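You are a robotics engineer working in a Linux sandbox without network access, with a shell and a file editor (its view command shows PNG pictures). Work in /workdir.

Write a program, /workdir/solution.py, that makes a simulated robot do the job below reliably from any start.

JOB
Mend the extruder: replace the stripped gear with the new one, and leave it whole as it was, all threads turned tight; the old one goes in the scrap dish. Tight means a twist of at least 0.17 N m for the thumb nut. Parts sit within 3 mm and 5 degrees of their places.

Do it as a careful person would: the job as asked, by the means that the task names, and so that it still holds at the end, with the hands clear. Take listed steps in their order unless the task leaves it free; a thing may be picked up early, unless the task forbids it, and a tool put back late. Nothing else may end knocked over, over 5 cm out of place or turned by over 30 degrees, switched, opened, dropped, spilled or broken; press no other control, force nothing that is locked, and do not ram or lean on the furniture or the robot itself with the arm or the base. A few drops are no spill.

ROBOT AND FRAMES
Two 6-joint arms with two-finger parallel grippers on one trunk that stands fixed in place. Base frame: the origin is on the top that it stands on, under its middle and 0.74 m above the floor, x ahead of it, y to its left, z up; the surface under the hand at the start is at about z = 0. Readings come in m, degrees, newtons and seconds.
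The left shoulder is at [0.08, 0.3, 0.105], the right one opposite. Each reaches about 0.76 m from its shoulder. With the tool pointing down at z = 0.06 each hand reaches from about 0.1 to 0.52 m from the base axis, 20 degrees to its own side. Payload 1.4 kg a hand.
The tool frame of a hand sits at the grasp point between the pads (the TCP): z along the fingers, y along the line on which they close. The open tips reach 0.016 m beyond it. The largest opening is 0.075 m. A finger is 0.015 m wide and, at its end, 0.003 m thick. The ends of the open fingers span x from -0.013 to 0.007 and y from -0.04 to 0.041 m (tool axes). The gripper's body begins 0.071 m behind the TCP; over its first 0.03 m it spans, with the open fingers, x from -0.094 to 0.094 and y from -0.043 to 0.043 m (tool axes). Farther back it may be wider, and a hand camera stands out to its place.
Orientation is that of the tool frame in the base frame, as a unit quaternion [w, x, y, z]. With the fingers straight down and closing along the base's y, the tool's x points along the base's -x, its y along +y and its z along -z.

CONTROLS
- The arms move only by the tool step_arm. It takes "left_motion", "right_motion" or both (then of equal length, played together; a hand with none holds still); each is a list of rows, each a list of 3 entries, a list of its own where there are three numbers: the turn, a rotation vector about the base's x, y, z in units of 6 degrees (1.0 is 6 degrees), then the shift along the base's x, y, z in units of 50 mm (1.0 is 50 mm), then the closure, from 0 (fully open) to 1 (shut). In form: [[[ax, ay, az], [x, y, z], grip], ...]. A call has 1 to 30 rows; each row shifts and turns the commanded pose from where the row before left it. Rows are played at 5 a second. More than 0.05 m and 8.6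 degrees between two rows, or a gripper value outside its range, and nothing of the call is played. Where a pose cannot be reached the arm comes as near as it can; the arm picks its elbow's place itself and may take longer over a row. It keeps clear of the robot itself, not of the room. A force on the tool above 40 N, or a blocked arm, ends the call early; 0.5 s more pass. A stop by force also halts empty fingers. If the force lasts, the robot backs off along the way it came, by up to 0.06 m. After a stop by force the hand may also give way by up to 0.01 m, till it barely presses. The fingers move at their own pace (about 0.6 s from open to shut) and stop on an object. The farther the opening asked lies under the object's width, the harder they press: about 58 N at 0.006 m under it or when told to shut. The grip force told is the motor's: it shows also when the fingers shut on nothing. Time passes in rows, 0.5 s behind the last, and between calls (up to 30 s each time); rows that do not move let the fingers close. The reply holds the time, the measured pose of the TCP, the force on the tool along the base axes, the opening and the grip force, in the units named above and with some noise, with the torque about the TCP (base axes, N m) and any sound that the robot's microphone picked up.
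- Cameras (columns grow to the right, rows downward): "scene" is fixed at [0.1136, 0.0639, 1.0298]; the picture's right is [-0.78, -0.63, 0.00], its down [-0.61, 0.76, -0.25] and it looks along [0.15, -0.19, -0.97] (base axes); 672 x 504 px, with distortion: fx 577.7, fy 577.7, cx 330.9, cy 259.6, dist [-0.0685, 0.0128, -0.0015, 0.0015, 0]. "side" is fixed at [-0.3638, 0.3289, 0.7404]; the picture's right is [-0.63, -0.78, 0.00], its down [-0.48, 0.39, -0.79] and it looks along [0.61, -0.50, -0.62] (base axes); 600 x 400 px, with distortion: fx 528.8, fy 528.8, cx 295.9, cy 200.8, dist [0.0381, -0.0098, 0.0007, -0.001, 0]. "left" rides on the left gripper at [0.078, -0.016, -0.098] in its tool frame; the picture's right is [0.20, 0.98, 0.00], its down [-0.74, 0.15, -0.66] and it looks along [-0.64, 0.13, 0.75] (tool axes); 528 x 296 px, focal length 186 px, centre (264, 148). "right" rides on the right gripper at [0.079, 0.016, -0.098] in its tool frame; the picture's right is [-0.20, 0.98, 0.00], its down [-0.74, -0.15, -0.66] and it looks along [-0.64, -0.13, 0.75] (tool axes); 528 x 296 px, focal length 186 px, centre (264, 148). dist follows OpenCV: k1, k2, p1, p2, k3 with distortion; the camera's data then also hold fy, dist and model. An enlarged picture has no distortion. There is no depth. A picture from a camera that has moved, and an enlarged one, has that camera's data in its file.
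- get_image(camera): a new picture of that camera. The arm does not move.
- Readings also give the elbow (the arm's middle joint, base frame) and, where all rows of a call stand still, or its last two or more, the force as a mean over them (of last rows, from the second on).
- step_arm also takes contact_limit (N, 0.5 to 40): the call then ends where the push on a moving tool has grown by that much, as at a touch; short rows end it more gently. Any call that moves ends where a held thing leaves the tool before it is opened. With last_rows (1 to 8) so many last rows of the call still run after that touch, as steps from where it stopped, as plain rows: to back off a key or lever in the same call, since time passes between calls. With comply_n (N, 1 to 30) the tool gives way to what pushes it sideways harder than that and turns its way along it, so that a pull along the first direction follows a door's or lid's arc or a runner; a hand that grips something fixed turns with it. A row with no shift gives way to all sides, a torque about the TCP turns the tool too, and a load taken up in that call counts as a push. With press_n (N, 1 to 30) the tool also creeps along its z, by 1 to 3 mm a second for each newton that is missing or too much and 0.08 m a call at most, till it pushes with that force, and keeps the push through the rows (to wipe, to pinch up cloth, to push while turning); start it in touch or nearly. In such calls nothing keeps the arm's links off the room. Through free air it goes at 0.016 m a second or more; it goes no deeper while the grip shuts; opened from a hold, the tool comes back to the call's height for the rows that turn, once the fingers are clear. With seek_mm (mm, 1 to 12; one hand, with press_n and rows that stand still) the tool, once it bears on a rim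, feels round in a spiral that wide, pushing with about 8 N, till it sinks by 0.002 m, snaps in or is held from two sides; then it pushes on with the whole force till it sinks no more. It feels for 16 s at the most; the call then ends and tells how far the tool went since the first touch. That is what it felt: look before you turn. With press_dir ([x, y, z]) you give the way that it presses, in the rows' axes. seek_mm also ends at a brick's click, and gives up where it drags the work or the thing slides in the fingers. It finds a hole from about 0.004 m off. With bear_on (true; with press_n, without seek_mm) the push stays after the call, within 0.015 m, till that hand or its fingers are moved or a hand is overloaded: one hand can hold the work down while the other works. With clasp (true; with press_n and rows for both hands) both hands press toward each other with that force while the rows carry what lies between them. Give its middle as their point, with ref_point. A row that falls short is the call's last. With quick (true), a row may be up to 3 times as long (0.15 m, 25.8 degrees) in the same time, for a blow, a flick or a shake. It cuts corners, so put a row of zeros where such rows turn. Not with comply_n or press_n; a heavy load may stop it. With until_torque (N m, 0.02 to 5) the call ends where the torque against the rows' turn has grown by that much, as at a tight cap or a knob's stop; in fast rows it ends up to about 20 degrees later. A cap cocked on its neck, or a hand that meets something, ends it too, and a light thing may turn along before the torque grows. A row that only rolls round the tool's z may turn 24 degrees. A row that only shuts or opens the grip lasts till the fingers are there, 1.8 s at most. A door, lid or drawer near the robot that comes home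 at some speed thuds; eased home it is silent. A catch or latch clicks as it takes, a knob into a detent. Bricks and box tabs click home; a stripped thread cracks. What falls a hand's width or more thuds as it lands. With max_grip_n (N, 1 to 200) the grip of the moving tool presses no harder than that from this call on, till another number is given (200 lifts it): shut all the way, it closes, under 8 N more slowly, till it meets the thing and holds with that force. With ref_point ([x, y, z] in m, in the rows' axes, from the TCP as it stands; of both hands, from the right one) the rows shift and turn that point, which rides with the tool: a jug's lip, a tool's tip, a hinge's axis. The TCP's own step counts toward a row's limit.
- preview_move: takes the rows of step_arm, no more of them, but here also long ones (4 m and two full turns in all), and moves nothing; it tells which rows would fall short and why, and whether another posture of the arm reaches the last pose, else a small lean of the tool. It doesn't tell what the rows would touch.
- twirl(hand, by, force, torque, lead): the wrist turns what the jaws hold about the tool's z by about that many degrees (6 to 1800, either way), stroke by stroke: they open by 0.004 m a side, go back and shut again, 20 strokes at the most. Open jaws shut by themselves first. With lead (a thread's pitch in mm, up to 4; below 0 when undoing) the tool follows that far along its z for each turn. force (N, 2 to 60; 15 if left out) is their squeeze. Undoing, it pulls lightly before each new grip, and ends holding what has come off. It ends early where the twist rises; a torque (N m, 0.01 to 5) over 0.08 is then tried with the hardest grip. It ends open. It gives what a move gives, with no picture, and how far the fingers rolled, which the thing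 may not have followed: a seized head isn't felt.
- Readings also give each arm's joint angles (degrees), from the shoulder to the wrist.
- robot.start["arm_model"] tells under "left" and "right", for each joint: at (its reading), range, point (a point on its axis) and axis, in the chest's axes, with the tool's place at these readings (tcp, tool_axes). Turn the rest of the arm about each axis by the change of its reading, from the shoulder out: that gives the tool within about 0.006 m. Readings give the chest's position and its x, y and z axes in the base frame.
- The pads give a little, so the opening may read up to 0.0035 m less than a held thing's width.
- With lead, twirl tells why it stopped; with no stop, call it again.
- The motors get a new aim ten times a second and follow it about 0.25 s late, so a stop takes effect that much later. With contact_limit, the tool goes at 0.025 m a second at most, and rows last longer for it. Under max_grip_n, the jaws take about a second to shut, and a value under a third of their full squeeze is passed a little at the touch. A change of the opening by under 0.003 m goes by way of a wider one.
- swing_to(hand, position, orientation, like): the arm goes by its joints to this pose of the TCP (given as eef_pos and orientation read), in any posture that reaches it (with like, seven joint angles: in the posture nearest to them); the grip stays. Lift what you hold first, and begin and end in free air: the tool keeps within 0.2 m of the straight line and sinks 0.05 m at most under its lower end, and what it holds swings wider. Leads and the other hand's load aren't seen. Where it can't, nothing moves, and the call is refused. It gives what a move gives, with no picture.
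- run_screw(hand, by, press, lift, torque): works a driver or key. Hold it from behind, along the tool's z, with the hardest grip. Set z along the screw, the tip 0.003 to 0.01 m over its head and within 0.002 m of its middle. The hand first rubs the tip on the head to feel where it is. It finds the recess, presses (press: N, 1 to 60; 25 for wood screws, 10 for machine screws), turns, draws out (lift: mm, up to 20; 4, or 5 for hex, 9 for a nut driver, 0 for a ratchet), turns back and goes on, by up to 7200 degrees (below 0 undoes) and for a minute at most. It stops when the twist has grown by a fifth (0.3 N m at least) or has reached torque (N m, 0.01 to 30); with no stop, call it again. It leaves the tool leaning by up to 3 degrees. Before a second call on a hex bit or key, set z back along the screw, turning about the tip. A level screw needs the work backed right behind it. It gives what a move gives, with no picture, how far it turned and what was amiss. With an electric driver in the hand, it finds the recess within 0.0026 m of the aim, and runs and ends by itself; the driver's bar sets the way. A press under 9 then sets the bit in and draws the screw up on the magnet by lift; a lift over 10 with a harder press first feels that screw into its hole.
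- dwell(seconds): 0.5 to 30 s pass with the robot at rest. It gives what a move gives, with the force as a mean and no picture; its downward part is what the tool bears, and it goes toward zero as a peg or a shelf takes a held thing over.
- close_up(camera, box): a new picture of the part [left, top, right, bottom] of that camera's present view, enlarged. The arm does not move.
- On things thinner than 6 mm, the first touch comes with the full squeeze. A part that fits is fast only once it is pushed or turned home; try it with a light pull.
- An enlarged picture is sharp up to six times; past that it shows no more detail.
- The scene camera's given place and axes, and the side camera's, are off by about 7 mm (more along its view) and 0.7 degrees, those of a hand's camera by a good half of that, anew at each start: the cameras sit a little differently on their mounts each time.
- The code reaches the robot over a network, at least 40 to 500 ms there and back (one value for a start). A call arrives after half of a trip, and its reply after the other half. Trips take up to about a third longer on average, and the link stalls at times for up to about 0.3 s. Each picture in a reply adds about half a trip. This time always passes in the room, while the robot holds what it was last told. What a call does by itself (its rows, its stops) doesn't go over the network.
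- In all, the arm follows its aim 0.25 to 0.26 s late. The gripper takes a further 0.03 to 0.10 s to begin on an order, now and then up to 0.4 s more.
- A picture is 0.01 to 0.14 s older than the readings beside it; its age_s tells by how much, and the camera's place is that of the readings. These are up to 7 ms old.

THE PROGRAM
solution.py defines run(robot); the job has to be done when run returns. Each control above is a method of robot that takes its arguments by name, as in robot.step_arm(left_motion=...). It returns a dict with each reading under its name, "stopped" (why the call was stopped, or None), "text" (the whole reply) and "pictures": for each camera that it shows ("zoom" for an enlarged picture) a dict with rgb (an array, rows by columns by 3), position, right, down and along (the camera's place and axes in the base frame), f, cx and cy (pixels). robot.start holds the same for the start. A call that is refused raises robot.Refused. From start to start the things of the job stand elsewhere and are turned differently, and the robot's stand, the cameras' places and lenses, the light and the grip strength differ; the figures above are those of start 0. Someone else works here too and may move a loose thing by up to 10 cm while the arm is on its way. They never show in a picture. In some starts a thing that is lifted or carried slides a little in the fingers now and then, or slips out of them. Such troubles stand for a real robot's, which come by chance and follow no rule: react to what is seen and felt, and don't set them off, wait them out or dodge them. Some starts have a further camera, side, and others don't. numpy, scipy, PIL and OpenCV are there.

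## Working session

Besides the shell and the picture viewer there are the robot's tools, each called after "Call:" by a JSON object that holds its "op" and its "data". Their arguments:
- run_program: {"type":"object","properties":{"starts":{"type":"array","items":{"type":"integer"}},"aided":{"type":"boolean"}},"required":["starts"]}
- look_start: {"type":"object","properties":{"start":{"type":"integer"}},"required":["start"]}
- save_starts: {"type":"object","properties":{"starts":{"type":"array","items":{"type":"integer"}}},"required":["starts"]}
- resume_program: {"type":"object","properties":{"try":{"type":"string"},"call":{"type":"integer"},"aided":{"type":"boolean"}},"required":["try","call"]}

Start 0 reads:
time: 0.0
left_eef_pos: [0.4, 0.2962, 0.1301]
left_orientation: [0.004, -0.004, 1.0, -0.004]
left_wrist_force: [1.3, 0.0, 0.5]
left_ft_torque: [0.02, -0.05, 0.03]
left_width: 0.075
left_finger_force: 0.1
left_joint angles: [0.3, 24.9, 0.0, 73.0, 81.7, 89.5, 0.7]
left_elbow: [0.191, 0.2991, 0.345]
right_eef_pos: [0.3993, -0.2966, 0.1305]
right_orientation: [0.003, 0.003, 1.0, 0.004]
right_wrist_force: [0.1, 0.4, -0.4]
right_ft_torque: [0.03, 0.03, -0.01]
right_width: 0.075
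right_finger_force: 0.0
right_joint angles: [0.2, 24.9, 0.0, 72.9, 81.9, 89.5, 0.7]
right_elbow: [0.1911, -0.299, 0.345]
chest position: [0.0001, 0.0, 0.1053]
chest axes: [[1.0, 0.0, 0.0], [0.0, 1.0, 0.0], [0.0, 0.0, 1.0]]
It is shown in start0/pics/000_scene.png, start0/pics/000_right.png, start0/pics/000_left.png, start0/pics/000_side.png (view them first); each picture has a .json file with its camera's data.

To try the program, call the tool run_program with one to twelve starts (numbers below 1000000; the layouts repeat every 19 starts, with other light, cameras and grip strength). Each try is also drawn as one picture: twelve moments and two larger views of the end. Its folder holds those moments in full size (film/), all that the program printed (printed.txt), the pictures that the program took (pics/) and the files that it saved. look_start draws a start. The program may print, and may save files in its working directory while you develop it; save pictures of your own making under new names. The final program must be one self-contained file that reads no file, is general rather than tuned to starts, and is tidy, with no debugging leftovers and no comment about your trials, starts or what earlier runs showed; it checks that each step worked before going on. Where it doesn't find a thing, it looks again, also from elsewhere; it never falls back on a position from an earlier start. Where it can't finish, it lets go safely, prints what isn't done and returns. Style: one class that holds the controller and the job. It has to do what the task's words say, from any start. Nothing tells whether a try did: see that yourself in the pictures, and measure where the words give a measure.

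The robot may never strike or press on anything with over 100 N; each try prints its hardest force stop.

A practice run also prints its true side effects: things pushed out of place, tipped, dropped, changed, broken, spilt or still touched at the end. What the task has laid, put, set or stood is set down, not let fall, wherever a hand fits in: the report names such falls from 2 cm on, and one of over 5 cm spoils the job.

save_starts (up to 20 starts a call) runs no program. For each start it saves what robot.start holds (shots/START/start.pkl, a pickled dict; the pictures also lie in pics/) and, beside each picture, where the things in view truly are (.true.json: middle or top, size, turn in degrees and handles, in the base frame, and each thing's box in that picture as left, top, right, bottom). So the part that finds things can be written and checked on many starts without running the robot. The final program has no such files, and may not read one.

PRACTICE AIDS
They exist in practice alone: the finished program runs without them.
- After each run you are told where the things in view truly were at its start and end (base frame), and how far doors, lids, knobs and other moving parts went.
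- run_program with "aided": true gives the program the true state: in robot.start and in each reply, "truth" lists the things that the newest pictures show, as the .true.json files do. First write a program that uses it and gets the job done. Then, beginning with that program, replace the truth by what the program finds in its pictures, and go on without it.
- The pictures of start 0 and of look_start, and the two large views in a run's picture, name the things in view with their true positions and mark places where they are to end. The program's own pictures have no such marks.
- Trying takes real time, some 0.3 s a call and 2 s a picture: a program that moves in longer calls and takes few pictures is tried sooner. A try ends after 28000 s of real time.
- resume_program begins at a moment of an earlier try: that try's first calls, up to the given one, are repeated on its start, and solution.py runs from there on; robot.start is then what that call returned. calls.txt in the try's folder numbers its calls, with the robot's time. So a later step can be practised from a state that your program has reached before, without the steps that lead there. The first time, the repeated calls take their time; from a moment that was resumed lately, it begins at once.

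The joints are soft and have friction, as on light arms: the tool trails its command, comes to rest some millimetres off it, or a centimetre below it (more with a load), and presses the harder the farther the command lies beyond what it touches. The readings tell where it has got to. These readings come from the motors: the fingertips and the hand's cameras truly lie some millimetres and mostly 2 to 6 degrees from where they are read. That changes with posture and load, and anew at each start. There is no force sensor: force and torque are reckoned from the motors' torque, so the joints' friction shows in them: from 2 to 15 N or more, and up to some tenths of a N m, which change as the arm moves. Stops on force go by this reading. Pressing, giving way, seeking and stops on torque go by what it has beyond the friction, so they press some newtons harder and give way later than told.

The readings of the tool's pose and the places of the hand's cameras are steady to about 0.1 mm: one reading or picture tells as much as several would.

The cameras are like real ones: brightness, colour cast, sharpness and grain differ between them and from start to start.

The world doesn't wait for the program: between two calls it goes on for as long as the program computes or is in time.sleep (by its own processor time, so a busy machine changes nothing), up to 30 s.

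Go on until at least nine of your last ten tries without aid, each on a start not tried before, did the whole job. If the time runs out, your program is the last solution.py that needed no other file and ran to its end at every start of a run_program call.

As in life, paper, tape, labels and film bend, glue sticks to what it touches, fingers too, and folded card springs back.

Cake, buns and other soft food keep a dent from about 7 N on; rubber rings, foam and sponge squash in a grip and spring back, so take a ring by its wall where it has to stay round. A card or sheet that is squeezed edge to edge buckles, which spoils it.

```bash
cd /workdir; ls -laR . | head -50; cat start0/pics/*.json; nproc; free -g; python3 -V; pip list 2>/dev/null | head -80
```

```text
.:
total 16
drwxr-xr-x  4 agent agent 4096 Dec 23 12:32 .
drwxr-xr-x 22 root  root  4096 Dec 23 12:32 ..
drwxr-xr-x  2 agent agent 4096 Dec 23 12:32 pics
drwxr-xr-x  3 agent agent 4096 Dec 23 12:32 start0

./pics:
total 8
drwxr-xr-x 2 agent agent 4096 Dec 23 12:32 .
drwxr-xr-x 4 agent agent 4096 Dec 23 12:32 ..

./start0:
total 12
drwxr-xr-x 3 agent agent 4096 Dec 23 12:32 .
drwxr-xr-x 4 agent agent 4096 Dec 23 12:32 ..
drwxr-xr-x 2 agent agent 4096 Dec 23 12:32 pics

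./start0/pics:
total 1164
drwxr-xr-x 2 agent agent   4096 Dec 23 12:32 .
drwxr-xr-x 3 agent agent   4096 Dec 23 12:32 ..
-rw-r--r-- 1 agent agent    196 Jan  1  1970 000_left.json
-rw-r--r-- 1 agent agent 190003 Jan  1  1970 000_left.png
-rw-r--r-- 1 agent agent    198 Jan  1  1970 000_right.json
-rw-r--r-- 1 agent agent 198549 Jan  1  1970 000_right.png
-rw-r--r-- 1 agent agent    278 Jan  1  1970 000_scene.json
-rw-r--r-- 1 agent agent 445273 Jan  1  1970 000_scene.png
-rw-r--r-- 1 agent agent    278 Jan  1  1970 000_side.json
-rw-r--r-- 1 agent agent 327061 Jan  1  1970 000_side.png
{"position": [0.321, 0.2801, 0.2269], "right": [-0.2097, 0.9777, -0.0118], "down": [0.7317, 0.1649, 0.6614], "along": [0.6486, 0.1301, -0.75], "f": 186.5, "cx": 264.0, "cy": 148.0, "age_s": 0.047}{"position": [0.3201, -0.2808, 0.228], "right": [0.2109, 0.9774, 0.0092], "down": [0.7327, -0.1644, 0.6604], "along": [0.647, -0.1326, -0.7509], "f": 186.5, "cx": 264.0, "cy": 148.0, "age_s": 0.022}{"position": [0.1136, 0.0639, 1.0298], "right": [-0.7804, -0.6253, 0.0], "down": [-0.6061, 0.7565, -0.2457], "along": [0.1537, -0.1918, -0.9693], "f": 577.7, "cx": 330.9, "cy": 259.6, "fy": 577.7, "dist": [-0.0685, 0.0128, -0.0015, 0.0015, 0], "model": "radial", "age_s": 0.063}{"position": [-0.3638, 0.3289, 0.7404], "right": [-0.6306, -0.7761, 0.0], "down": [-0.4804, 0.3903, -0.7854], "along": [0.6096, -0.4953, -0.6189], "f": 528.8, "cx": 295.9, "cy": 200.8, "fy": 528.8, "dist": [0.0381, -0.0098, 0.0007, -0.001, 0], "model": "radial", "age_s": 0.057}2
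               total        used        free      shared  buff/cache   available
Mem:               3           0           3           0           0           3
Swap:              0           0           0
Python 3.13.15
```

View /workdir/start0/pics/000_scene.png

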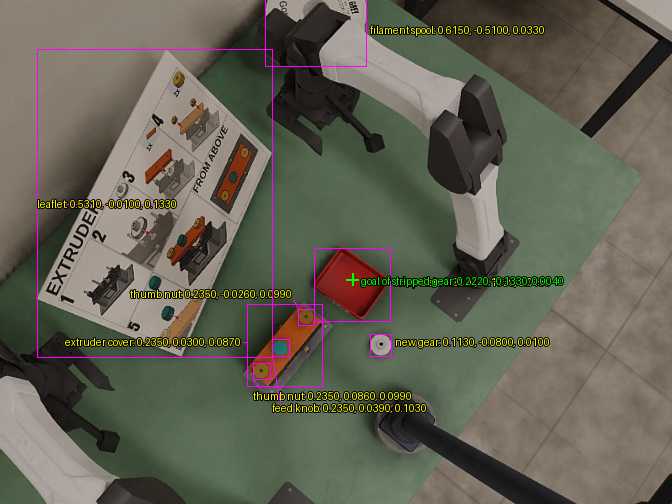

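View /workdir/start0/pics/000_right.png

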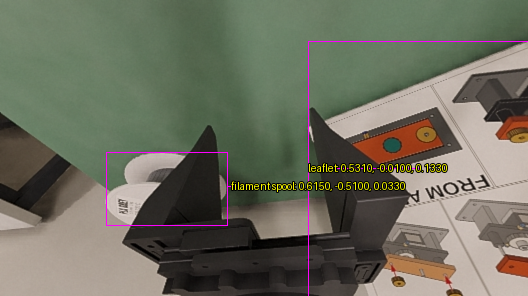

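View /workdir/start0/pics/000_left.png

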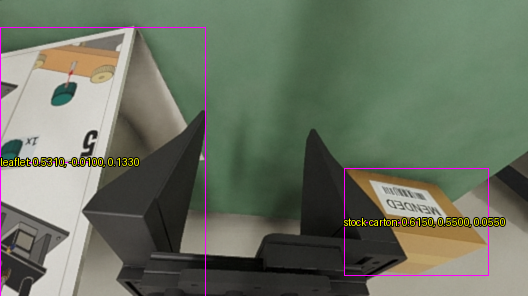

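View /workdir/start0/pics/000_side.png

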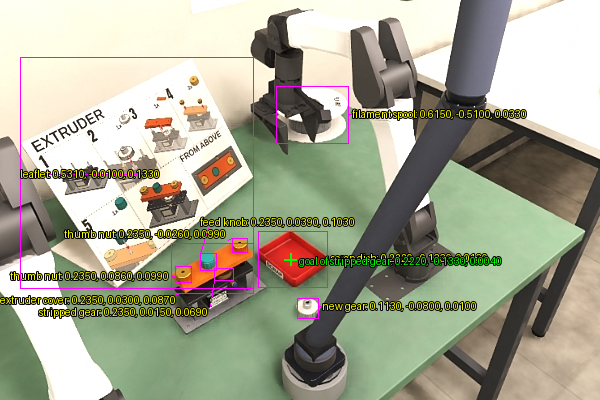

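Call:
{"op": "save_starts", "data": {"starts": [0,1,2,3,4,5,6,7,8,9,10,11,12,13,14,15,16,17,18]}}

```text
shots/0: start.pkl, pics/000_scene.true.json, pics/000_right.true.json, pics/000_left.true.json, pics/000_side.true.json
shots/1: start.pkl, pics/000_scene.true.json, pics/000_right.true.json, pics/000_left.true.json, pics/000_side.true.json
shots/2: start.pkl, pics/000_scene.true.json, pics/000_right.true.json, pics/000_left.true.json, pics/000_side.true.json
shots/3: start.pkl, pics/000_scene.true.json, pics/000_right.true.json, pics/000_left.true.json, pics/000_side.true.json
shots/4: start.pkl, pics/000_scene.true.json, pics/000_right.true.json, pics/000_left.true.json, pics/000_side.true.json
shots/5: start.pkl, pics/000_scene.true.json, pics/000_right.true.json, pics/000_left.true.json, pics/000_side.true.json
shots/6: start.pkl, pics/000_scene.true.json, pics/000_right.true.json, pics/000_left.true.json, pics/000_side.true.json
shots/7: start.pkl, pics/000_scene.true.json, pics/000_right.true.json, pics/000_left.true.json, pics/000_side.true.json
shots/8: start.pkl, pics/000_scene.true.json, pics/000_right.true.json, pics/000_left.true.json, pics/000_side.true.json
shots/9: start.pkl, pics/000_scene.true.json, pics/000_right.true.json, pics/000_left.true.json, pics/000_side.true.json
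shots/10: start.pkl, pics/000_scene.true.json, pics/000_right.true.json, pics/000_left.true.json, pics/000_side.true.json
shots/11: start.pkl, pics/000_scene.true.json, pics/000_right.true.json, pics/000_left.true.json, pics/000_side.true.json
shots/12: start.pkl, pics/000_scene.true.json, pics/000_right.true.json, pics/000_left.true.json, pics/000_side.true.json
shots/13: start.pkl, pics/000_scene.true.json, pics/000_right.true.json, pics/000_left.true.json, pics/000_side.true.json
shots/14: start.pkl, pics/000_scene.true.json, pics/000_right.true.json, pics/000_left.true.json, pics/000_side.true.json
shots/15: start.pkl, pics/000_scene.true.json, pics/000_right.true.json, pics/000_left.true.json, pics/000_side.true.json
shots/16: start.pkl, pics/000_scene.true.json, pics/000_right.true.json, pics/000_left.true.json, pics/000_side.true.json
shots/17: start.pkl, pics/000_scene.true.json, pics/000_right.true.json, pics/000_left.true.json, pics/000_side.true.json
shots/18: start.pkl, pics/000_scene.true.json, pics/000_right.true.json, pics/000_left.true.json, pics/000_side.true.json
```

```bash
cd /workdir; python3 -c "
import numpy, scipy, cv2, PIL; print(numpy.__version__, scipy.__version__, cv2.__version__, PIL.__version__)"; python3 -c "import matplotlib" ; ls shots shots/0 shots/0/pics; cat shots/0/pics/*scene*.true.json
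```

```text
2.3.5 1.16.1 4.12.0 12.3.0
shots:
0
1
10
11
12
13
14
15
16
17
18
2
3
4
5
6
7
8
9

shots/0:
pics
start.pkl

shots/0/pics:
000_left.json
000_left.png
000_left.true.json
000_right.json
000_right.png
000_right.true.json
000_scene.json
000_scene.png
000_scene.true.json
000_side.json
000_side.png
000_side.true.json
{"time_s": 0.0, "things": [{"name": "new gear", "centre": [0.113, -0.08, 0.01], "size": [0.036, 0.036, 0.02], "yaw": -165.0, "tilt": 0, "foot_top_z": [0.0, 0.02], "box": [370, 334, 391, 356]}, {"name": "extruder cover", "centre": [0.235, 0.03, 0.087], "size": [0.136, 0.044, 0.01], "yaw": -90.0, "tilt": 0, "foot_top_z": [0.082, 0.092], "box": [247, 304, 322, 386]}, {"name": "thumb nut", "centre": [0.235, 0.086, 0.099], "size": [0.025, 0.025, 0.014], "yaw": -90.0, "tilt": 0, "foot_top_z": [0.092, 0.106], "box": [253, 363, 270, 379]}, {"name": "thumb nut", "centre": [0.235, -0.026, 0.099], "size": [0.025, 0.025, 0.014], "yaw": -90.0, "tilt": 0, "foot_top_z": [0.092, 0.106], "box": [298, 309, 314, 325]}, {"name": "feed knob", "centre": [0.235, 0.039, 0.103], "size": [0.025, 0.025, 0.018], "yaw": -90.0, "tilt": 0, "foot_top_z": [0.094, 0.112], "box": [272, 339, 289, 356]}, {"name": "stripped gear", "centre": [0.235, 0.015, 0.069], "size": [0.036, 0.036, 0.02], "yaw": -90.0, "tilt": 0, "foot_top_z": [0.059, 0.079]}, {"name": "scrap", "top": [0.222, -0.133, 0.004], "size": [0.104, 0.084], "yaw": -176.0}, {"name": "scrap dish", "centre": [0.222, -0.133, 0.013], "size": [0.11, 0.09, 0.025], "yaw": -176.0, "tilt": 0, "foot_top_z": [0.0, 0.025], "box": [314, 248, 390, 321]}, {"name": "leaflet", "centre": [0.531, -0.01, 0.133], "size": [0.42, 0.193, 0.265], "yaw": -72.0, "tilt": 0, "foot_top_z": [0.0, 0.265], "box": [37, 49, 272, 357]}, {"name": "filament spool", "centre":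 [0.615, -0.51, 0.033], "size": [0.2, 0.2, 0.066], "yaw": 144.0, "tilt": 0, "foot_top_z": [0.0, 0.066], "box": [265, -6, 366, 66]}, {"name": "stock carton", "centre": [0.615, 0.55, 0.055], "size": [0.19, 0.14, 0.11], "yaw": -95.0, "tilt": 0, "foot_top_z": [0.0, 0.11]}]}Traceback (most recent call last):
  File "<string>", line 1, in <module>
    import matplotlib
ModuleNotFoundError: No module named 'matplotlib'
```

```bash
cd /workdir; cat > /tmp/a.py <<'E'
import json,pickle,glob,numpy as np,cv2
for s in range(19):
    th={}
    seen=set()
    L=[]
    for f in sorted(glob.glob(f'shots/{s}/pics/*.true.json')):
        for t in json.load(open(f))['things']:
            k=(t['name'],tuple(t.get('centre',t.get('top'))))
            if k not in seen: seen.add(k); L.append(t)
    print('start',s)
    for t in L:
        print('   ',t['name'],t.get('centre',t.get('top')),t['size'],t['yaw'],t.get('tilt'))
d=pickle.load(open('shots/0/start.pkl','rb'))
for k,v in d.items():
    if k!='pictures': print(k,v)
for k,v in d['pictures'].items(): print(k,{a:b for a,b in v.items() if a!='rgb'})
E
python3 /tmp/a.py
```

```text
start 0
    new gear [0.113, -0.08, 0.01] [0.036, 0.036, 0.02] -165.0 0
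    extruder cover [0.235, 0.03, 0.087] [0.136, 0.044, 0.01] -90.0 0
    thumb nut [0.235, 0.086, 0.099] [0.025, 0.025, 0.014] -90.0 0
    thumb nut [0.235, -0.026, 0.099] [0.025, 0.025, 0.014] -90.0 0
    feed knob [0.235, 0.039, 0.103] [0.025, 0.025, 0.018] -90.0 0
    stripped gear [0.235, 0.015, 0.069] [0.036, 0.036, 0.02] -90.0 0
    scrap [0.222, -0.133, 0.004] [0.104, 0.084] -176.0 None
    scrap dish [0.222, -0.133, 0.013] [0.11, 0.09, 0.025] -176.0 0
    leaflet [0.531, -0.01, 0.133] [0.42, 0.193, 0.265] -72.0 0
    filament spool [0.615, -0.51, 0.033] [0.2, 0.2, 0.066] 144.0 0
    stock carton [0.615, 0.55, 0.055] [0.19, 0.14, 0.11] -95.0 0
start 1
    new gear [0.307, 0.005, 0.01] [0.036, 0.036, 0.02] 115.0 0
    extruder cover [0.235, 0.13, 0.087] [0.136, 0.044, 0.01] -90.0 0
    thumb nut [0.235, 0.186, 0.099] [0.025, 0.025, 0.014] -90.0 0
    thumb nut [0.235, 0.074, 0.099] [0.025, 0.025, 0.014] -90.0 0
    feed knob [0.235, 0.139, 0.103] [0.025, 0.025, 0.018] -90.0 0
    scrap [0.245, -0.17, 0.004] [0.104, 0.084] -90.0 None
    scrap dish [0.245, -0.17, 0.013] [0.11, 0.09, 0.025] -90.0 0
    filament spool [0.615, -0.41, 0.033] [0.2, 0.2, 0.066] 144.0 0
    leaflet [0.553, 0.16, 0.133] [0.42, 0.193, 0.265] -72.0 0
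start 2
    new gear [0.117, -0.02, 0.01] [0.036, 0.036, 0.02] 33.0 0
    extruder cover [0.235, 0.13, 0.087] [0.136, 0.044, 0.01] -90.0 0
    thumb nut [0.235, 0.186, 0.099] [0.025, 0.025, 0.014] -90.0 0
    thumb nut [0.235, 0.074, 0.099] [0.025, 0.025, 0.014] -90.0 0
    feed knob [0.235, 0.139, 0.103] [0.025, 0.025, 0.018] -90.0 0
    scrap [0.245, -0.17, 0.004] [0.104, 0.084] -90.0 None
    leaflet [0.423, 0.226, 0.133] [0.42, 0.193, 0.265] -105.0 0
    scrap dish [0.245, -0.17, 0.013] [0.11, 0.09, 0.025] -90.0 0
    filament spool [0.615, -0.41, 0.033] [0.2, 0.2, 0.066] 144.0 0
start 3
    new gear [0.199, -0.111, 0.01] [0.036, 0.036, 0.02] 117.0 0
    extruder cover [0.235, 0.03, 0.087] [0.136, 0.044, 0.01] -90.0 0
    thumb nut [0.235, 0.086, 0.099] [0.025, 0.025, 0.014] -90.0 0
    thumb nut [0.235, -0.026, 0.099] [0.025, 0.025, 0.014] -90.0 0
    feed knob [0.235, 0.039, 0.103] [0.025, 0.025, 0.018] -90.0 0
    stripped gear [0.235, 0.015, 0.069] [0.036, 0.036, 0.02] -90.0 0
    scrap [0.245, -0.27, 0.004] [0.104, 0.084] -90.0 None
    leaflet [0.427, 0.148, 0.133] [0.42, 0.193, 0.265] -90.0 0
    scrap dish [0.245, -0.27, 0.013] [0.11, 0.09, 0.025] -90.0 0
    filament spool [0.615, -0.51, 0.033] [0.2, 0.2, 0.066] 144.0 0
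    stock carton [0.615, 0.55, 0.055] [0.19, 0.14, 0.11] -95.0 0
start 4
    new gear [0.336, -0.04, 0.01] [0.036, 0.036, 0.02] 135.0 0
    extruder cover [0.235, 0.03, 0.087] [0.136, 0.044, 0.01] -90.0 0
    thumb nut [0.235, 0.086, 0.099] [0.025, 0.025, 0.014] -90.0 0
    thumb nut [0.235, -0.026, 0.099] [0.025, 0.025, 0.014] -90.0 0
    feed knob [0.235, 0.039, 0.103] [0.025, 0.025, 0.018] -90.0 0
    stripped gear [0.235, 0.015, 0.069] [0.036, 0.036, 0.02] -90.0 0
    scrap [0.191, -0.222, 0.004] [0.104, 0.084] 81.0 None
    scrap dish [0.191, -0.222, 0.013] [0.11, 0.09, 0.025] 81.0 0
    leaflet [0.556, 0.032, 0.133] [0.42, 0.193, 0.265] -88.0 0
    filament spool [0.615, -0.51, 0.033] [0.2, 0.2, 0.066] 144.0 0
    stock carton [0.615, 0.55, 0.055] [0.19, 0.14, 0.11] -95.0 0
start 5
    new gear [0.18, -0.123, 0.01] [0.036, 0.036, 0.02] -168.0 0
    extruder cover [0.235, 0.03, 0.087] [0.136, 0.044, 0.01] -90.0 0
    thumb nut [0.235, 0.086, 0.099] [0.025, 0.025, 0.014] -90.0 0
    thumb nut [0.235, -0.026, 0.099] [0.025, 0.025, 0.014] -90.0 0
    feed knob [0.235, 0.039, 0.103] [0.025, 0.025, 0.018] -90.0 0
    stripped gear [0.235, 0.015, 0.069] [0.036, 0.036, 0.02] -90.0 0
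    scrap [0.181, -0.228, 0.004] [0.104, 0.084] -175.0 None
    leaflet [0.404, 0.119, 0.133] [0.42, 0.193, 0.265] -96.0 0
    scrap dish [0.181, -0.228, 0.013] [0.11, 0.09, 0.025] -175.0 0
    filament spool [0.615, -0.51, 0.033] [0.2, 0.2, 0.066] 144.0 0
    stock carton [0.615, 0.55, 0.055] [0.19, 0.14, 0.11] -95.0 0
start 6
    new gear [0.139, 0.011, 0.01] [0.036, 0.036, 0.02] 18.0 0
    extruder cover [0.235, 0.13, 0.087] [0.136, 0.044, 0.01] -90.0 0
    thumb nut [0.235, 0.186, 0.099] [0.025, 0.025, 0.014] -90.0 0
    thumb nut [0.235, 0.074, 0.099] [0.025, 0.025, 0.014] -90.0 0
    feed knob [0.235, 0.139, 0.103] [0.025, 0.025, 0.018] -90.0 0
    stripped gear [0.235, 0.115, 0.069] [0.036, 0.036, 0.02] -90.0 0
    scrap [0.159, -0.107, 0.004] [0.104, 0.084] 70.0 None
    leaflet [0.456, 0.146, 0.133] [0.42, 0.193, 0.265] -90.0 0
    filament spool [0.615, -0.41, 0.033] [0.2, 0.2, 0.066] 144.0 0
    scrap dish [0.159, -0.107, 0.013] [0.11, 0.09, 0.025] 70.0 0
start 7
    new gear [0.306, 0.131, 0.01] [0.036, 0.036, 0.02] -167.0 0
    extruder cover [0.235, 0.13, 0.087] [0.136, 0.044, 0.01] -90.0 0
    thumb nut [0.235, 0.186, 0.099] [0.025, 0.025, 0.014] -90.0 0
    thumb nut [0.235, 0.074, 0.099] [0.025, 0.025, 0.014] -90.0 0
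    feed knob [0.235, 0.139, 0.103] [0.025, 0.025, 0.018] -90.0 0
    scrap [0.234, -0.065, 0.004] [0.104, 0.084] 178.0 None
    filament spool [0.615, -0.41, 0.033] [0.2, 0.2, 0.066] 144.0 0
    leaflet [0.5, 0.032, 0.133] [0.42, 0.193, 0.265] -94.0 0
    scrap dish [0.234, -0.065, 0.013] [0.11, 0.09, 0.025] 178.0 0
    stock carton [0.615, 0.65, 0.055] [0.19, 0.14, 0.11] -95.0 0
start 8
    new gear [0.271, -0.034, 0.01] [0.036, 0.036, 0.02] 140.0 0
    extruder cover [0.235, 0.13, 0.087] [0.136, 0.044, 0.01] -90.0 0
    thumb nut [0.235, 0.186, 0.099] [0.025, 0.025, 0.014] -90.0 0
    thumb nut [0.235, 0.074, 0.099] [0.025, 0.025, 0.014] -90.0 0
    feed knob [0.235, 0.139, 0.103] [0.025, 0.025, 0.018] -90.0 0
    stripped gear [0.235, 0.115, 0.069] [0.036, 0.036, 0.02] -90.0 0
    scrap [0.245, -0.17, 0.004] [0.104, 0.084] -90.0 None
    scrap dish [0.245, -0.17, 0.013] [0.11, 0.09, 0.025] -90.0 0
    filament spool [0.615, -0.41, 0.033] [0.2, 0.2, 0.066] 144.0 0
    leaflet [0.424, -0.002, 0.133] [0.42, 0.193, 0.265] -90.0 0
    stock carton [0.615, 0.65, 0.055] [0.19, 0.14, 0.11] -95.0 0
start 9
    new gear [0.187, -0.084, 0.01] [0.036, 0.036, 0.02] 141.0 0
    extruder cover [0.235, 0.08, 0.087] [0.136, 0.044, 0.01] -90.0 0
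    thumb nut [0.235, 0.136, 0.099] [0.025, 0.025, 0.014] -90.0 0
    thumb nut [0.235, 0.024, 0.099] [0.025, 0.025, 0.014] -90.0 0
    feed knob [0.235, 0.089, 0.103] [0.025, 0.025, 0.018] -90.0 0
    stripped gear [0.235, 0.065, 0.069] [0.036, 0.036, 0.02] -90.0 0
    scrap [0.245, -0.22, 0.004] [0.104, 0.084] -90.0 None
    scrap dish [0.245, -0.22, 0.013] [0.11, 0.09, 0.025] -90.0 0
    leaflet [0.489, -0.051, 0.133] [0.42, 0.193, 0.265] -84.0 0
    filament spool [0.615, -0.46, 0.033] [0.2, 0.2, 0.066] 144.0 0
    stock carton [0.615, 0.6, 0.055] [0.19, 0.14, 0.11] -95.0 0
start 10
    new gear [0.328, -0.034, 0.01] [0.036, 0.036, 0.02] 149.0 0
    extruder cover [0.235, 0.03, 0.087] [0.136, 0.044, 0.01] -90.0 0
    thumb nut [0.235, 0.086, 0.099] [0.025, 0.025, 0.014] -90.0 0
    thumb nut [0.235, -0.026, 0.099] [0.025, 0.025, 0.014] -90.0 0
    feed knob [0.235, 0.039, 0.103] [0.025, 0.025, 0.018] -90.0 0
    stripped gear [0.235, 0.015, 0.069] [0.036, 0.036, 0.02] -90.0 0
    scrap [0.245, -0.27, 0.004] [0.104, 0.084] -90.0 None
    scrap dish [0.245, -0.27, 0.013] [0.11, 0.09, 0.025] -90.0 0
    leaflet [0.561, -0.045, 0.133] [0.42, 0.193, 0.265] -83.0 0
    filament spool [0.615, -0.51, 0.033] [0.2, 0.2, 0.066] 144.0 0
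    stock carton [0.615, 0.55, 0.055] [0.19, 0.14, 0.11] -95.0 0
start 11
    new gear [0.205, -0.206, 0.01] [0.036, 0.036, 0.02] -119.0 0
    extruder cover [0.235, 0.03, 0.087] [0.136, 0.044, 0.01] -90.0 0
    thumb nut [0.235, 0.086, 0.099] [0.025, 0.025, 0.014] -90.0 0
    thumb nut [0.235, -0.026, 0.099] [0.025, 0.025, 0.014] -90.0 0
    feed knob [0.235, 0.039, 0.103] [0.025, 0.025, 0.018] -90.0 0
    stripped gear [0.235, 0.015, 0.069] [0.036, 0.036, 0.02] -90.0 0
    scrap [0.313, -0.094, 0.004] [0.104, 0.084] 70.0 None
    scrap dish [0.313, -0.094, 0.013] [0.11, 0.09, 0.025] 70.0 0
    leaflet [0.528, 0.02, 0.133] [0.42, 0.193, 0.265] -84.0 0
    filament spool [0.615, -0.51, 0.033] [0.2, 0.2, 0.066] 144.0 0
    stock carton [0.615, 0.55, 0.055] [0.19, 0.14, 0.11] -95.0 0
start 12
    new gear [0.251, -0.07, 0.01] [0.036, 0.036, 0.02] 38.0 0
    extruder cover [0.235, 0.13, 0.087] [0.136, 0.044, 0.01] -90.0 0
    thumb nut [0.235, 0.186, 0.099] [0.025, 0.025, 0.014] -90.0 0
    thumb nut [0.235, 0.074, 0.099] [0.025, 0.025, 0.014] -90.0 0
    feed knob [0.235, 0.139, 0.103] [0.025, 0.025, 0.018] -90.0 0
    stripped gear [0.235, 0.115, 0.069] [0.036, 0.036, 0.02] -90.0 0
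    scrap [0.139, -0.069, 0.004] [0.104, 0.084] 66.0 None
    leaflet [0.528, 0.133, 0.133] [0.42, 0.193, 0.265] -107.0 0
    filament spool [0.615, -0.41, 0.033] [0.2, 0.2, 0.066] 144.0 0
    scrap dish [0.139, -0.069, 0.013] [0.11, 0.09, 0.025] 66.0 0
    stock carton [0.615, 0.65, 0.055] [0.19, 0.14, 0.11] -95.0 0
start 13
    new gear [0.351, 0.094, 0.01] [0.036, 0.036, 0.02] -64.0 0
    extruder cover [0.235, 0.03, 0.087] [0.136, 0.044, 0.01] -90.0 0
    thumb nut [0.235, 0.086, 0.099] [0.025, 0.025, 0.014] -90.0 0
    thumb nut [0.235, -0.026, 0.099] [0.025, 0.025, 0.014] -90.0 0
    feed knob [0.235, 0.039, 0.103] [0.025, 0.025, 0.018] -90.0 0
    stripped gear [0.235, 0.015, 0.069] [0.036, 0.036, 0.02] -90.0 0
    scrap [0.164, -0.103, 0.004] [0.104, 0.084] -123.0 None
    leaflet [0.549, -0.098, 0.133] [0.42, 0.193, 0.265] -103.0 0
    filament spool [0.615, -0.51, 0.033] [0.2, 0.2, 0.066] 144.0 0
    scrap dish [0.164, -0.103, 0.013] [0.11, 0.09, 0.025] -123.0 0
    stock carton [0.615, 0.55, 0.055] [0.19, 0.14, 0.11] -95.0 0
start 14
    new gear [0.242, -0.016, 0.01] [0.036, 0.036, 0.02] 174.0 0
    extruder cover [0.235, 0.13, 0.087] [0.136, 0.044, 0.01] -90.0 0
    thumb nut [0.235, 0.186, 0.099] [0.025, 0.025, 0.014] -90.0 0
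    thumb nut [0.235, 0.074, 0.099] [0.025, 0.025, 0.014] -90.0 0
    feed knob [0.235, 0.139, 0.103] [0.025, 0.025, 0.018] -90.0 0
    stripped gear [0.235, 0.115, 0.069] [0.036, 0.036, 0.02] -90.0 0
    scrap [0.245, -0.17, 0.004] [0.104, 0.084] -90.0 None
    leaflet [0.463, 0.202, 0.133] [0.42, 0.193, 0.265] -97.0 0
    scrap dish [0.245, -0.17, 0.013] [0.11, 0.09, 0.025] -90.0 0
    filament spool [0.615, -0.41, 0.033] [0.2, 0.2, 0.066] 144.0 0
start 15
    new gear [0.145, 0.122, 0.01] [0.036, 0.036, 0.02] 130.0 0
    extruder cover [0.235, 0.03, 0.087] [0.136, 0.044, 0.01] -90.0 0
    thumb nut [0.235, 0.086, 0.099] [0.025, 0.025, 0.014] -90.0 0
    thumb nut [0.235, -0.026, 0.099] [0.025, 0.025, 0.014] -90.0 0
    feed knob [0.235, 0.039, 0.103] [0.025, 0.025, 0.018] -90.0 0
    stripped gear [0.235, 0.015, 0.069] [0.036, 0.036, 0.02] -90.0 0
    scrap [0.131, -0.1, 0.004] [0.104, 0.084] -87.0 None
    leaflet [0.463, 0.063, 0.133] [0.42, 0.193, 0.265] -75.0 0
    filament spool [0.615, -0.51, 0.033] [0.2, 0.2, 0.066] 144.0 0
    scrap dish [0.131, -0.1, 0.013] [0.11, 0.09, 0.025] -87.0 0
    stock carton [0.615, 0.55, 0.055] [0.19, 0.14, 0.11] -95.0 0
start 16
    new gear [0.314, 0.117, 0.01] [0.036, 0.036, 0.02] 17.0 0
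    extruder cover [0.185, 0.13, 0.087] [0.136, 0.044, 0.01] -90.0 0
    thumb nut [0.185, 0.186, 0.099] [0.025, 0.025, 0.014] -90.0 0
    thumb nut [0.185, 0.074, 0.099] [0.025, 0.025, 0.014] -90.0 0
    feed knob [0.185, 0.139, 0.103] [0.025, 0.025, 0.018] -90.0 0
    scrap [0.102, 0.087, 0.004] [0.104, 0.084] -92.0 None
    filament spool [0.565, -0.41, 0.033] [0.2, 0.2, 0.066] 144.0 0
    leaflet [0.503, 0.137, 0.133] [0.42, 0.193, 0.265] -74.0 0
    scrap dish [0.102, 0.087, 0.013] [0.11, 0.09, 0.025] -92.0 0
    stock carton [0.565, 0.65, 0.055] [0.19, 0.14, 0.11] -95.0 0
start 17
    new gear [0.26, 0.038, 0.01] [0.036, 0.036, 0.02] -15.0 0
    extruder cover [0.329, 0.209, 0.087] [0.136, 0.044, 0.01] -135.0 0
    thumb nut [0.368, 0.248, 0.099] [0.025, 0.025, 0.014] -135.0 0
    thumb nut [0.289, 0.169, 0.099] [0.025, 0.025, 0.014] -135.0 0
    feed knob [0.335, 0.215, 0.103] [0.025, 0.025, 0.018] -135.0 0
    stripped gear [0.318, 0.198, 0.069] [0.036, 0.036, 0.02] -135.0 0
    scrap [0.103, 0.093, 0.004] [0.104, 0.084] -38.0 None
    filament spool [0.216, -0.442, 0.033] [0.2, 0.2, 0.066] 99.0 0
    leaflet [0.56, -0.031, 0.133] [0.42, 0.193, 0.265] -147.0 0
    scrap dish [0.103, 0.093, 0.013] [0.11, 0.09, 0.025] -38.0 0
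start 18
    new gear [0.238, -0.049, 0.01] [0.036, 0.036, 0.02] 103.0 0
    extruder cover [0.185, 0.08, 0.087] [0.136, 0.044, 0.01] -90.0 0
    thumb nut [0.185, 0.136, 0.099] [0.025, 0.025, 0.014] -90.0 0
    thumb nut [0.185, 0.024, 0.099] [0.025, 0.025, 0.014] -90.0 0
    feed knob [0.185, 0.089, 0.103] [0.025, 0.025, 0.018] -90.0 0
    scrap [0.195, -0.22, 0.004] [0.104, 0.084] -90.0 None
    scrap dish [0.195, -0.22, 0.013] [0.11, 0.09, 0.025] -90.0 0
    filament spool [0.565, -0.46, 0.033] [0.2, 0.2, 0.066] 144.0 0
    leaflet [0.46, 0.037, 0.133] [0.42, 0.193, 0.265] -81.0 0
    stock carton [0.565, 0.6, 0.055] [0.19, 0.14, 0.11] -95.0 0
stopped None
text time: 0.0
left_eef_pos: [0.4, 0.2962, 0.1301]
left_orientation: [0.004, -0.004, 1.0, -0.004]
left_wrist_force: [1.3, 0.0, 0.5]
left_ft_torque: [0.02, -0.05, 0.03]
left_width: 0.075
left_finger_force: 0.1
left_joint angles: [0.3, 24.9, 0.0, 73.0, 81.7, 89.5, 0.7]
left_elbow: [0.191, 0.2991, 0.345]
right_eef_pos: [0.3993, -0.2966, 0.1305]
right_orientation: [0.003, 0.003, 1.0, 0.004]
right_wrist_force: [0.1, 0.4, -0.4]
right_ft_torque: [0.03, 0.03, -0.01]
right_width: 0.075
right_finger_force: 0.0
right_joint angles: [0.2, 24.9, 0.0, 72.9, 81.9, 89.5, 0.7]
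right_elbow: [0.1911, -0.299, 0.345]
chest position: [0.0001, 0.0, 0.1053]
chest axes: [[1.0, 0.0, 0.0], [0.0, 1.0, 0.0], [0.0, 0.0, 1.0]]
time 0.0
left_eef_pos [0.4, 0.2962, 0.1301]
left_orientation [0.004, -0.004, 1.0, -0.004]
left_wrist_force [1.3, 0.0, 0.5]
left_ft_torque [0.02, -0.05, 0.03]
left_width 0.075
left_finger_force 0.1
left_joint angles [0.3, 24.9, 0.0, 73.0, 81.7, 89.5, 0.7]
left_elbow [0.191, 0.2991, 0.345]
right_eef_pos [0.3993, -0.2966, 0.1305]
right_orientation [0.003, 0.003, 1.0, 0.004]
right_wrist_force [0.1, 0.4, -0.4]
right_ft_torque [0.03, 0.03, -0.01]
right_width 0.075
right_finger_force 0.0
right_joint angles [0.2, 24.9, 0.0, 72.9, 81.9, 89.5, 0.7]
right_elbow [0.1911, -0.299, 0.345]
chest position [0.0001, 0.0, 0.1053]
chest axes [[1.0, 0.0, 0.0], [0.0, 1.0, 0.0], [0.0, 0.0, 1.0]]
arm_model {'left': {'at': [0.29, 24.86, 0.0, 72.96, 81.71, 89.47, 0.73], 'range': [[-148.0, 173.0], [-88.0, 118.0], [0.0, 0.0], [2.0, 175.0], [-88.0, 88.0], [2.0, 178.0], [-118.0, 118.0]], 'point': [[0.06, 0.3, -0.0409], [0.08, 0.2999, 0.0], [0.08, 0.2999, 0.0], [0.191, 0.2993, 0.2396], [0.4419, 0.298, 0.2657], [0.482, 0.2978, 0.192], [0.4428, 0.2977, 0.1564]], 'axis': [[0.0, 0.0, -1.0], [0.0051, 1.0, 0.0], [0.0, 0.0, 0.0], [0.0051, 1.0, 0.0], [0.0051, 1.0, 0.0], [1.0, -0.0051, 0.0083], [-0.0082, 0.0093, 0.9999]], 'slides': [False, False, False, False, False, False, False], 'tcp': [0.3998, 0.2962, 0.0251], 'tool_axes': [[-0.9999, -0.0076, -0.0082], [-0.0075, 0.9999, -0.0094], [0.0082, -0.0093, -0.9999]]}, 'right': {'at': [0.25, 24.85, 0.0, 72.91, 81.89, 89.5, 0.68], 'range': [[-148.0, 173.0], [-88.0, 118.0], [0.0, 0.0], [2.0, 175.0], [-88.0, 88.0], [2.0, 178.0], [-118.0, 118.0]], 'point': [[0.06, -0.3, -0.0409], [0.08, -0.2999, 0.0], [0.08, -0.2999, 0.0], [0.1909, -0.2994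, 0.2396], [0.4418, -0.2983, 0.266], [0.4818, -0.2982, 0.1922], [0.4425, -0.298, 0.1567]], 'axis': [[0.0, 0.0, 1.0], [-0.0043, 1.0, 0.0], [0.0, 0.0, 0.0], [-0.0043, 1.0, 0.0], [-0.0043, 1.0, 0.0], [-1.0, -0.0043, -0.0061], [0.0061, 0.0087, -0.9999]], 'slides': [False, False, False, False, False, False, False], 'tcp': [0.3993, -0.2966, 0.0254], 'tool_axes': [[-1.0, 0.0075, -0.006], [0.0075, 0.9999, 0.0087], [0.0061, 0.0087, -0.9999]]}}
scene {'position': array([0.1136, 0.0639, 1.0298]), 'right': array([-0.7804, -0.6253,  0.    ]), 'down': array([-0.6061,  0.7565, -0.2457]), 'along': array([ 0.1537, -0.1918, -0.9693]), 'f': 577.7, 'cx': 330.9, 'cy': 259.6, 'fy': 577.7, 'dist': array([-0.0685,  0.0128, -0.0015,  0.0015,  0.    ]), 'model': 'radial', 'age_s': 0.063}
right {'position': array([ 0.3201, -0.2808,  0.228 ]), 'right': array([0.2109, 0.9774, 0.0092]), 'down': array([ 0.7327, -0.1644,  0.6604]), 'along': array([ 0.647 , -0.1326, -0.7509]), 'f': 186.5, 'cx': 264.0, 'cy': 148.0, 'age_s': 0.022}
left {'position': array([0.321 , 0.2801, 0.2269]), 'right': array([-0.2097,  0.9777, -0.0118]), 'down': array([0.7317, 0.1649, 0.6614]), 'along': array([ 0.6486,  0.1301, -0.75  ]), 'f': 186.5, 'cx': 264.0, 'cy': 148.0, 'age_s': 0.047}
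side {'position': array([-0.3638,  0.3289,  0.7404]), 'right': array([-0.6306, -0.7761,  0.    ]), 'down': array([-0.4804,  0.3903, -0.7854]), 'along': array([ 0.6096, -0.4953, -0.6189]), 'f': 528.8, 'cx': 295.9, 'cy': 200.8, 'fy': 528.8, 'dist': array([ 0.0381, -0.0098,  0.0007, -0.001 ,  0.    ]), 'model': 'radial', 'age_s': 0.057}
```

```bash
cd /workdir; cat > /tmp/b.py <<'E'
import pickle,numpy as np,cv2
ims=[]
for s in range(19):
    d=pickle.load(open(f'shots/{s}/start.pkl','rb'))
    im=d['pictures']['scene']['rgb'][:,:,::-1].copy()
    print(s,im.shape,d['pictures']['scene']['position'],d['pictures']['scene']['f'],list(d['pictures']), d['pictures']['left']['rgb'].shape,d['pictures']['left']['f'])
    im=cv2.resize(im,(504,378))
    cv2.putText(im,str(s),(5,25),0,1,(0,255,255),2)
    ims.append(im)
ims.append(ims[0]*0)
cv2.imwrite('/tmp/m1.png',np.vstack([np.hstack(ims[i:i+4]) for i in (0,4,8)]))
cv2.imwrite('/tmp/m2.png',np.vstack([np.hstack(ims[i:i+4]) for i in (12,16)]))
E
python3 /tmp/b.py
```

```text
0 (504, 672, 3) [0.1136 0.0639 1.0298] 577.7 ['scene', 'right', 'left', 'side'] (296, 528, 3) 186.5
1 (504, 672, 3) [ 0.1065 -0.0933  0.981 ] 538.6 ['scene', 'right', 'left', 'side'] (296, 528, 3) 186.5
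2 (504, 672, 3) [ 0.0445 -0.0323  1.0824] 642.1 ['scene', 'right', 'left', 'side'] (296, 528, 3) 186.5
3 (504, 672, 3) [0.015  0.0943 1.008 ] 595.2 ['scene', 'right', 'left', 'side'] (296, 528, 3) 186.5
4 (504, 672, 3) [ 0.0142 -0.1457  0.9738] 496.3 ['scene', 'right', 'left', 'side'] (296, 528, 3) 186.5
5 (504, 672, 3) [-0.0815  0.1964  0.9675] 621.7 ['scene', 'right', 'left', 'side'] (296, 528, 3) 186.5
6 (504, 672, 3) [0.179 0.155 1.028] 547.4 ['scene', 'right', 'left', 'side'] (296, 528, 3) 186.5
7 (504, 672, 3) [-0.0578  0.0721  0.9674] 642.1 ['scene', 'right', 'left', 'side'] (296, 528, 3) 186.5
8 (504, 672, 3) [ 0.2204 -0.1841  0.9927] 642.1 ['scene', 'right', 'left', 'side'] (296, 528, 3) 186.5
9 (504, 672, 3) [-0.1526 -0.0183  0.9592] 642.1 ['scene', 'right', 'left', 'side'] (296, 528, 3) 186.5
10 (504, 672, 3) [ 0.007  -0.0378  0.9923] 616.9 ['scene', 'right', 'left', 'side'] (296, 528, 3) 186.5
11 (504, 672, 3) [ 0.0274 -0.1827  0.9708] 498.7 ['scene', 'right', 'left', 'side'] (296, 528, 3) 186.5
12 (504, 672, 3) [-0.1415  0.0617  1.0271] 642.1 ['scene', 'right', 'left', 'side'] (296, 528, 3) 186.5
13 (504, 672, 3) [0.0024 0.11   0.9803] 606.5 ['scene', 'right', 'left', 'side'] (296, 528, 3) 186.5
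14 (504, 672, 3) [-0.0948 -0.0622  1.0035] 642.1 ['scene', 'right', 'left', 'side'] (296, 528, 3) 186.5
15 (504, 672, 3) [-0.0456 -0.0568  1.018 ] 567.5 ['scene', 'right', 'left', 'side'] (296, 528, 3) 186.5
16 (504, 672, 3) [-0.0551 -0.071   1.0059] 642.1 ['scene', 'right', 'left', 'side'] (296, 528, 3) 186.5
17 (504, 672, 3) [0.3517 0.1543 1.072 ] 440.6 ['scene', 'right', 'left', 'side'] (296, 528, 3) 186.5
18 (504, 672, 3) [-0.022  -0.0753  1.0021] 633.3 ['scene', 'right', 'left', 'side'] (296, 528, 3) 186.5
```

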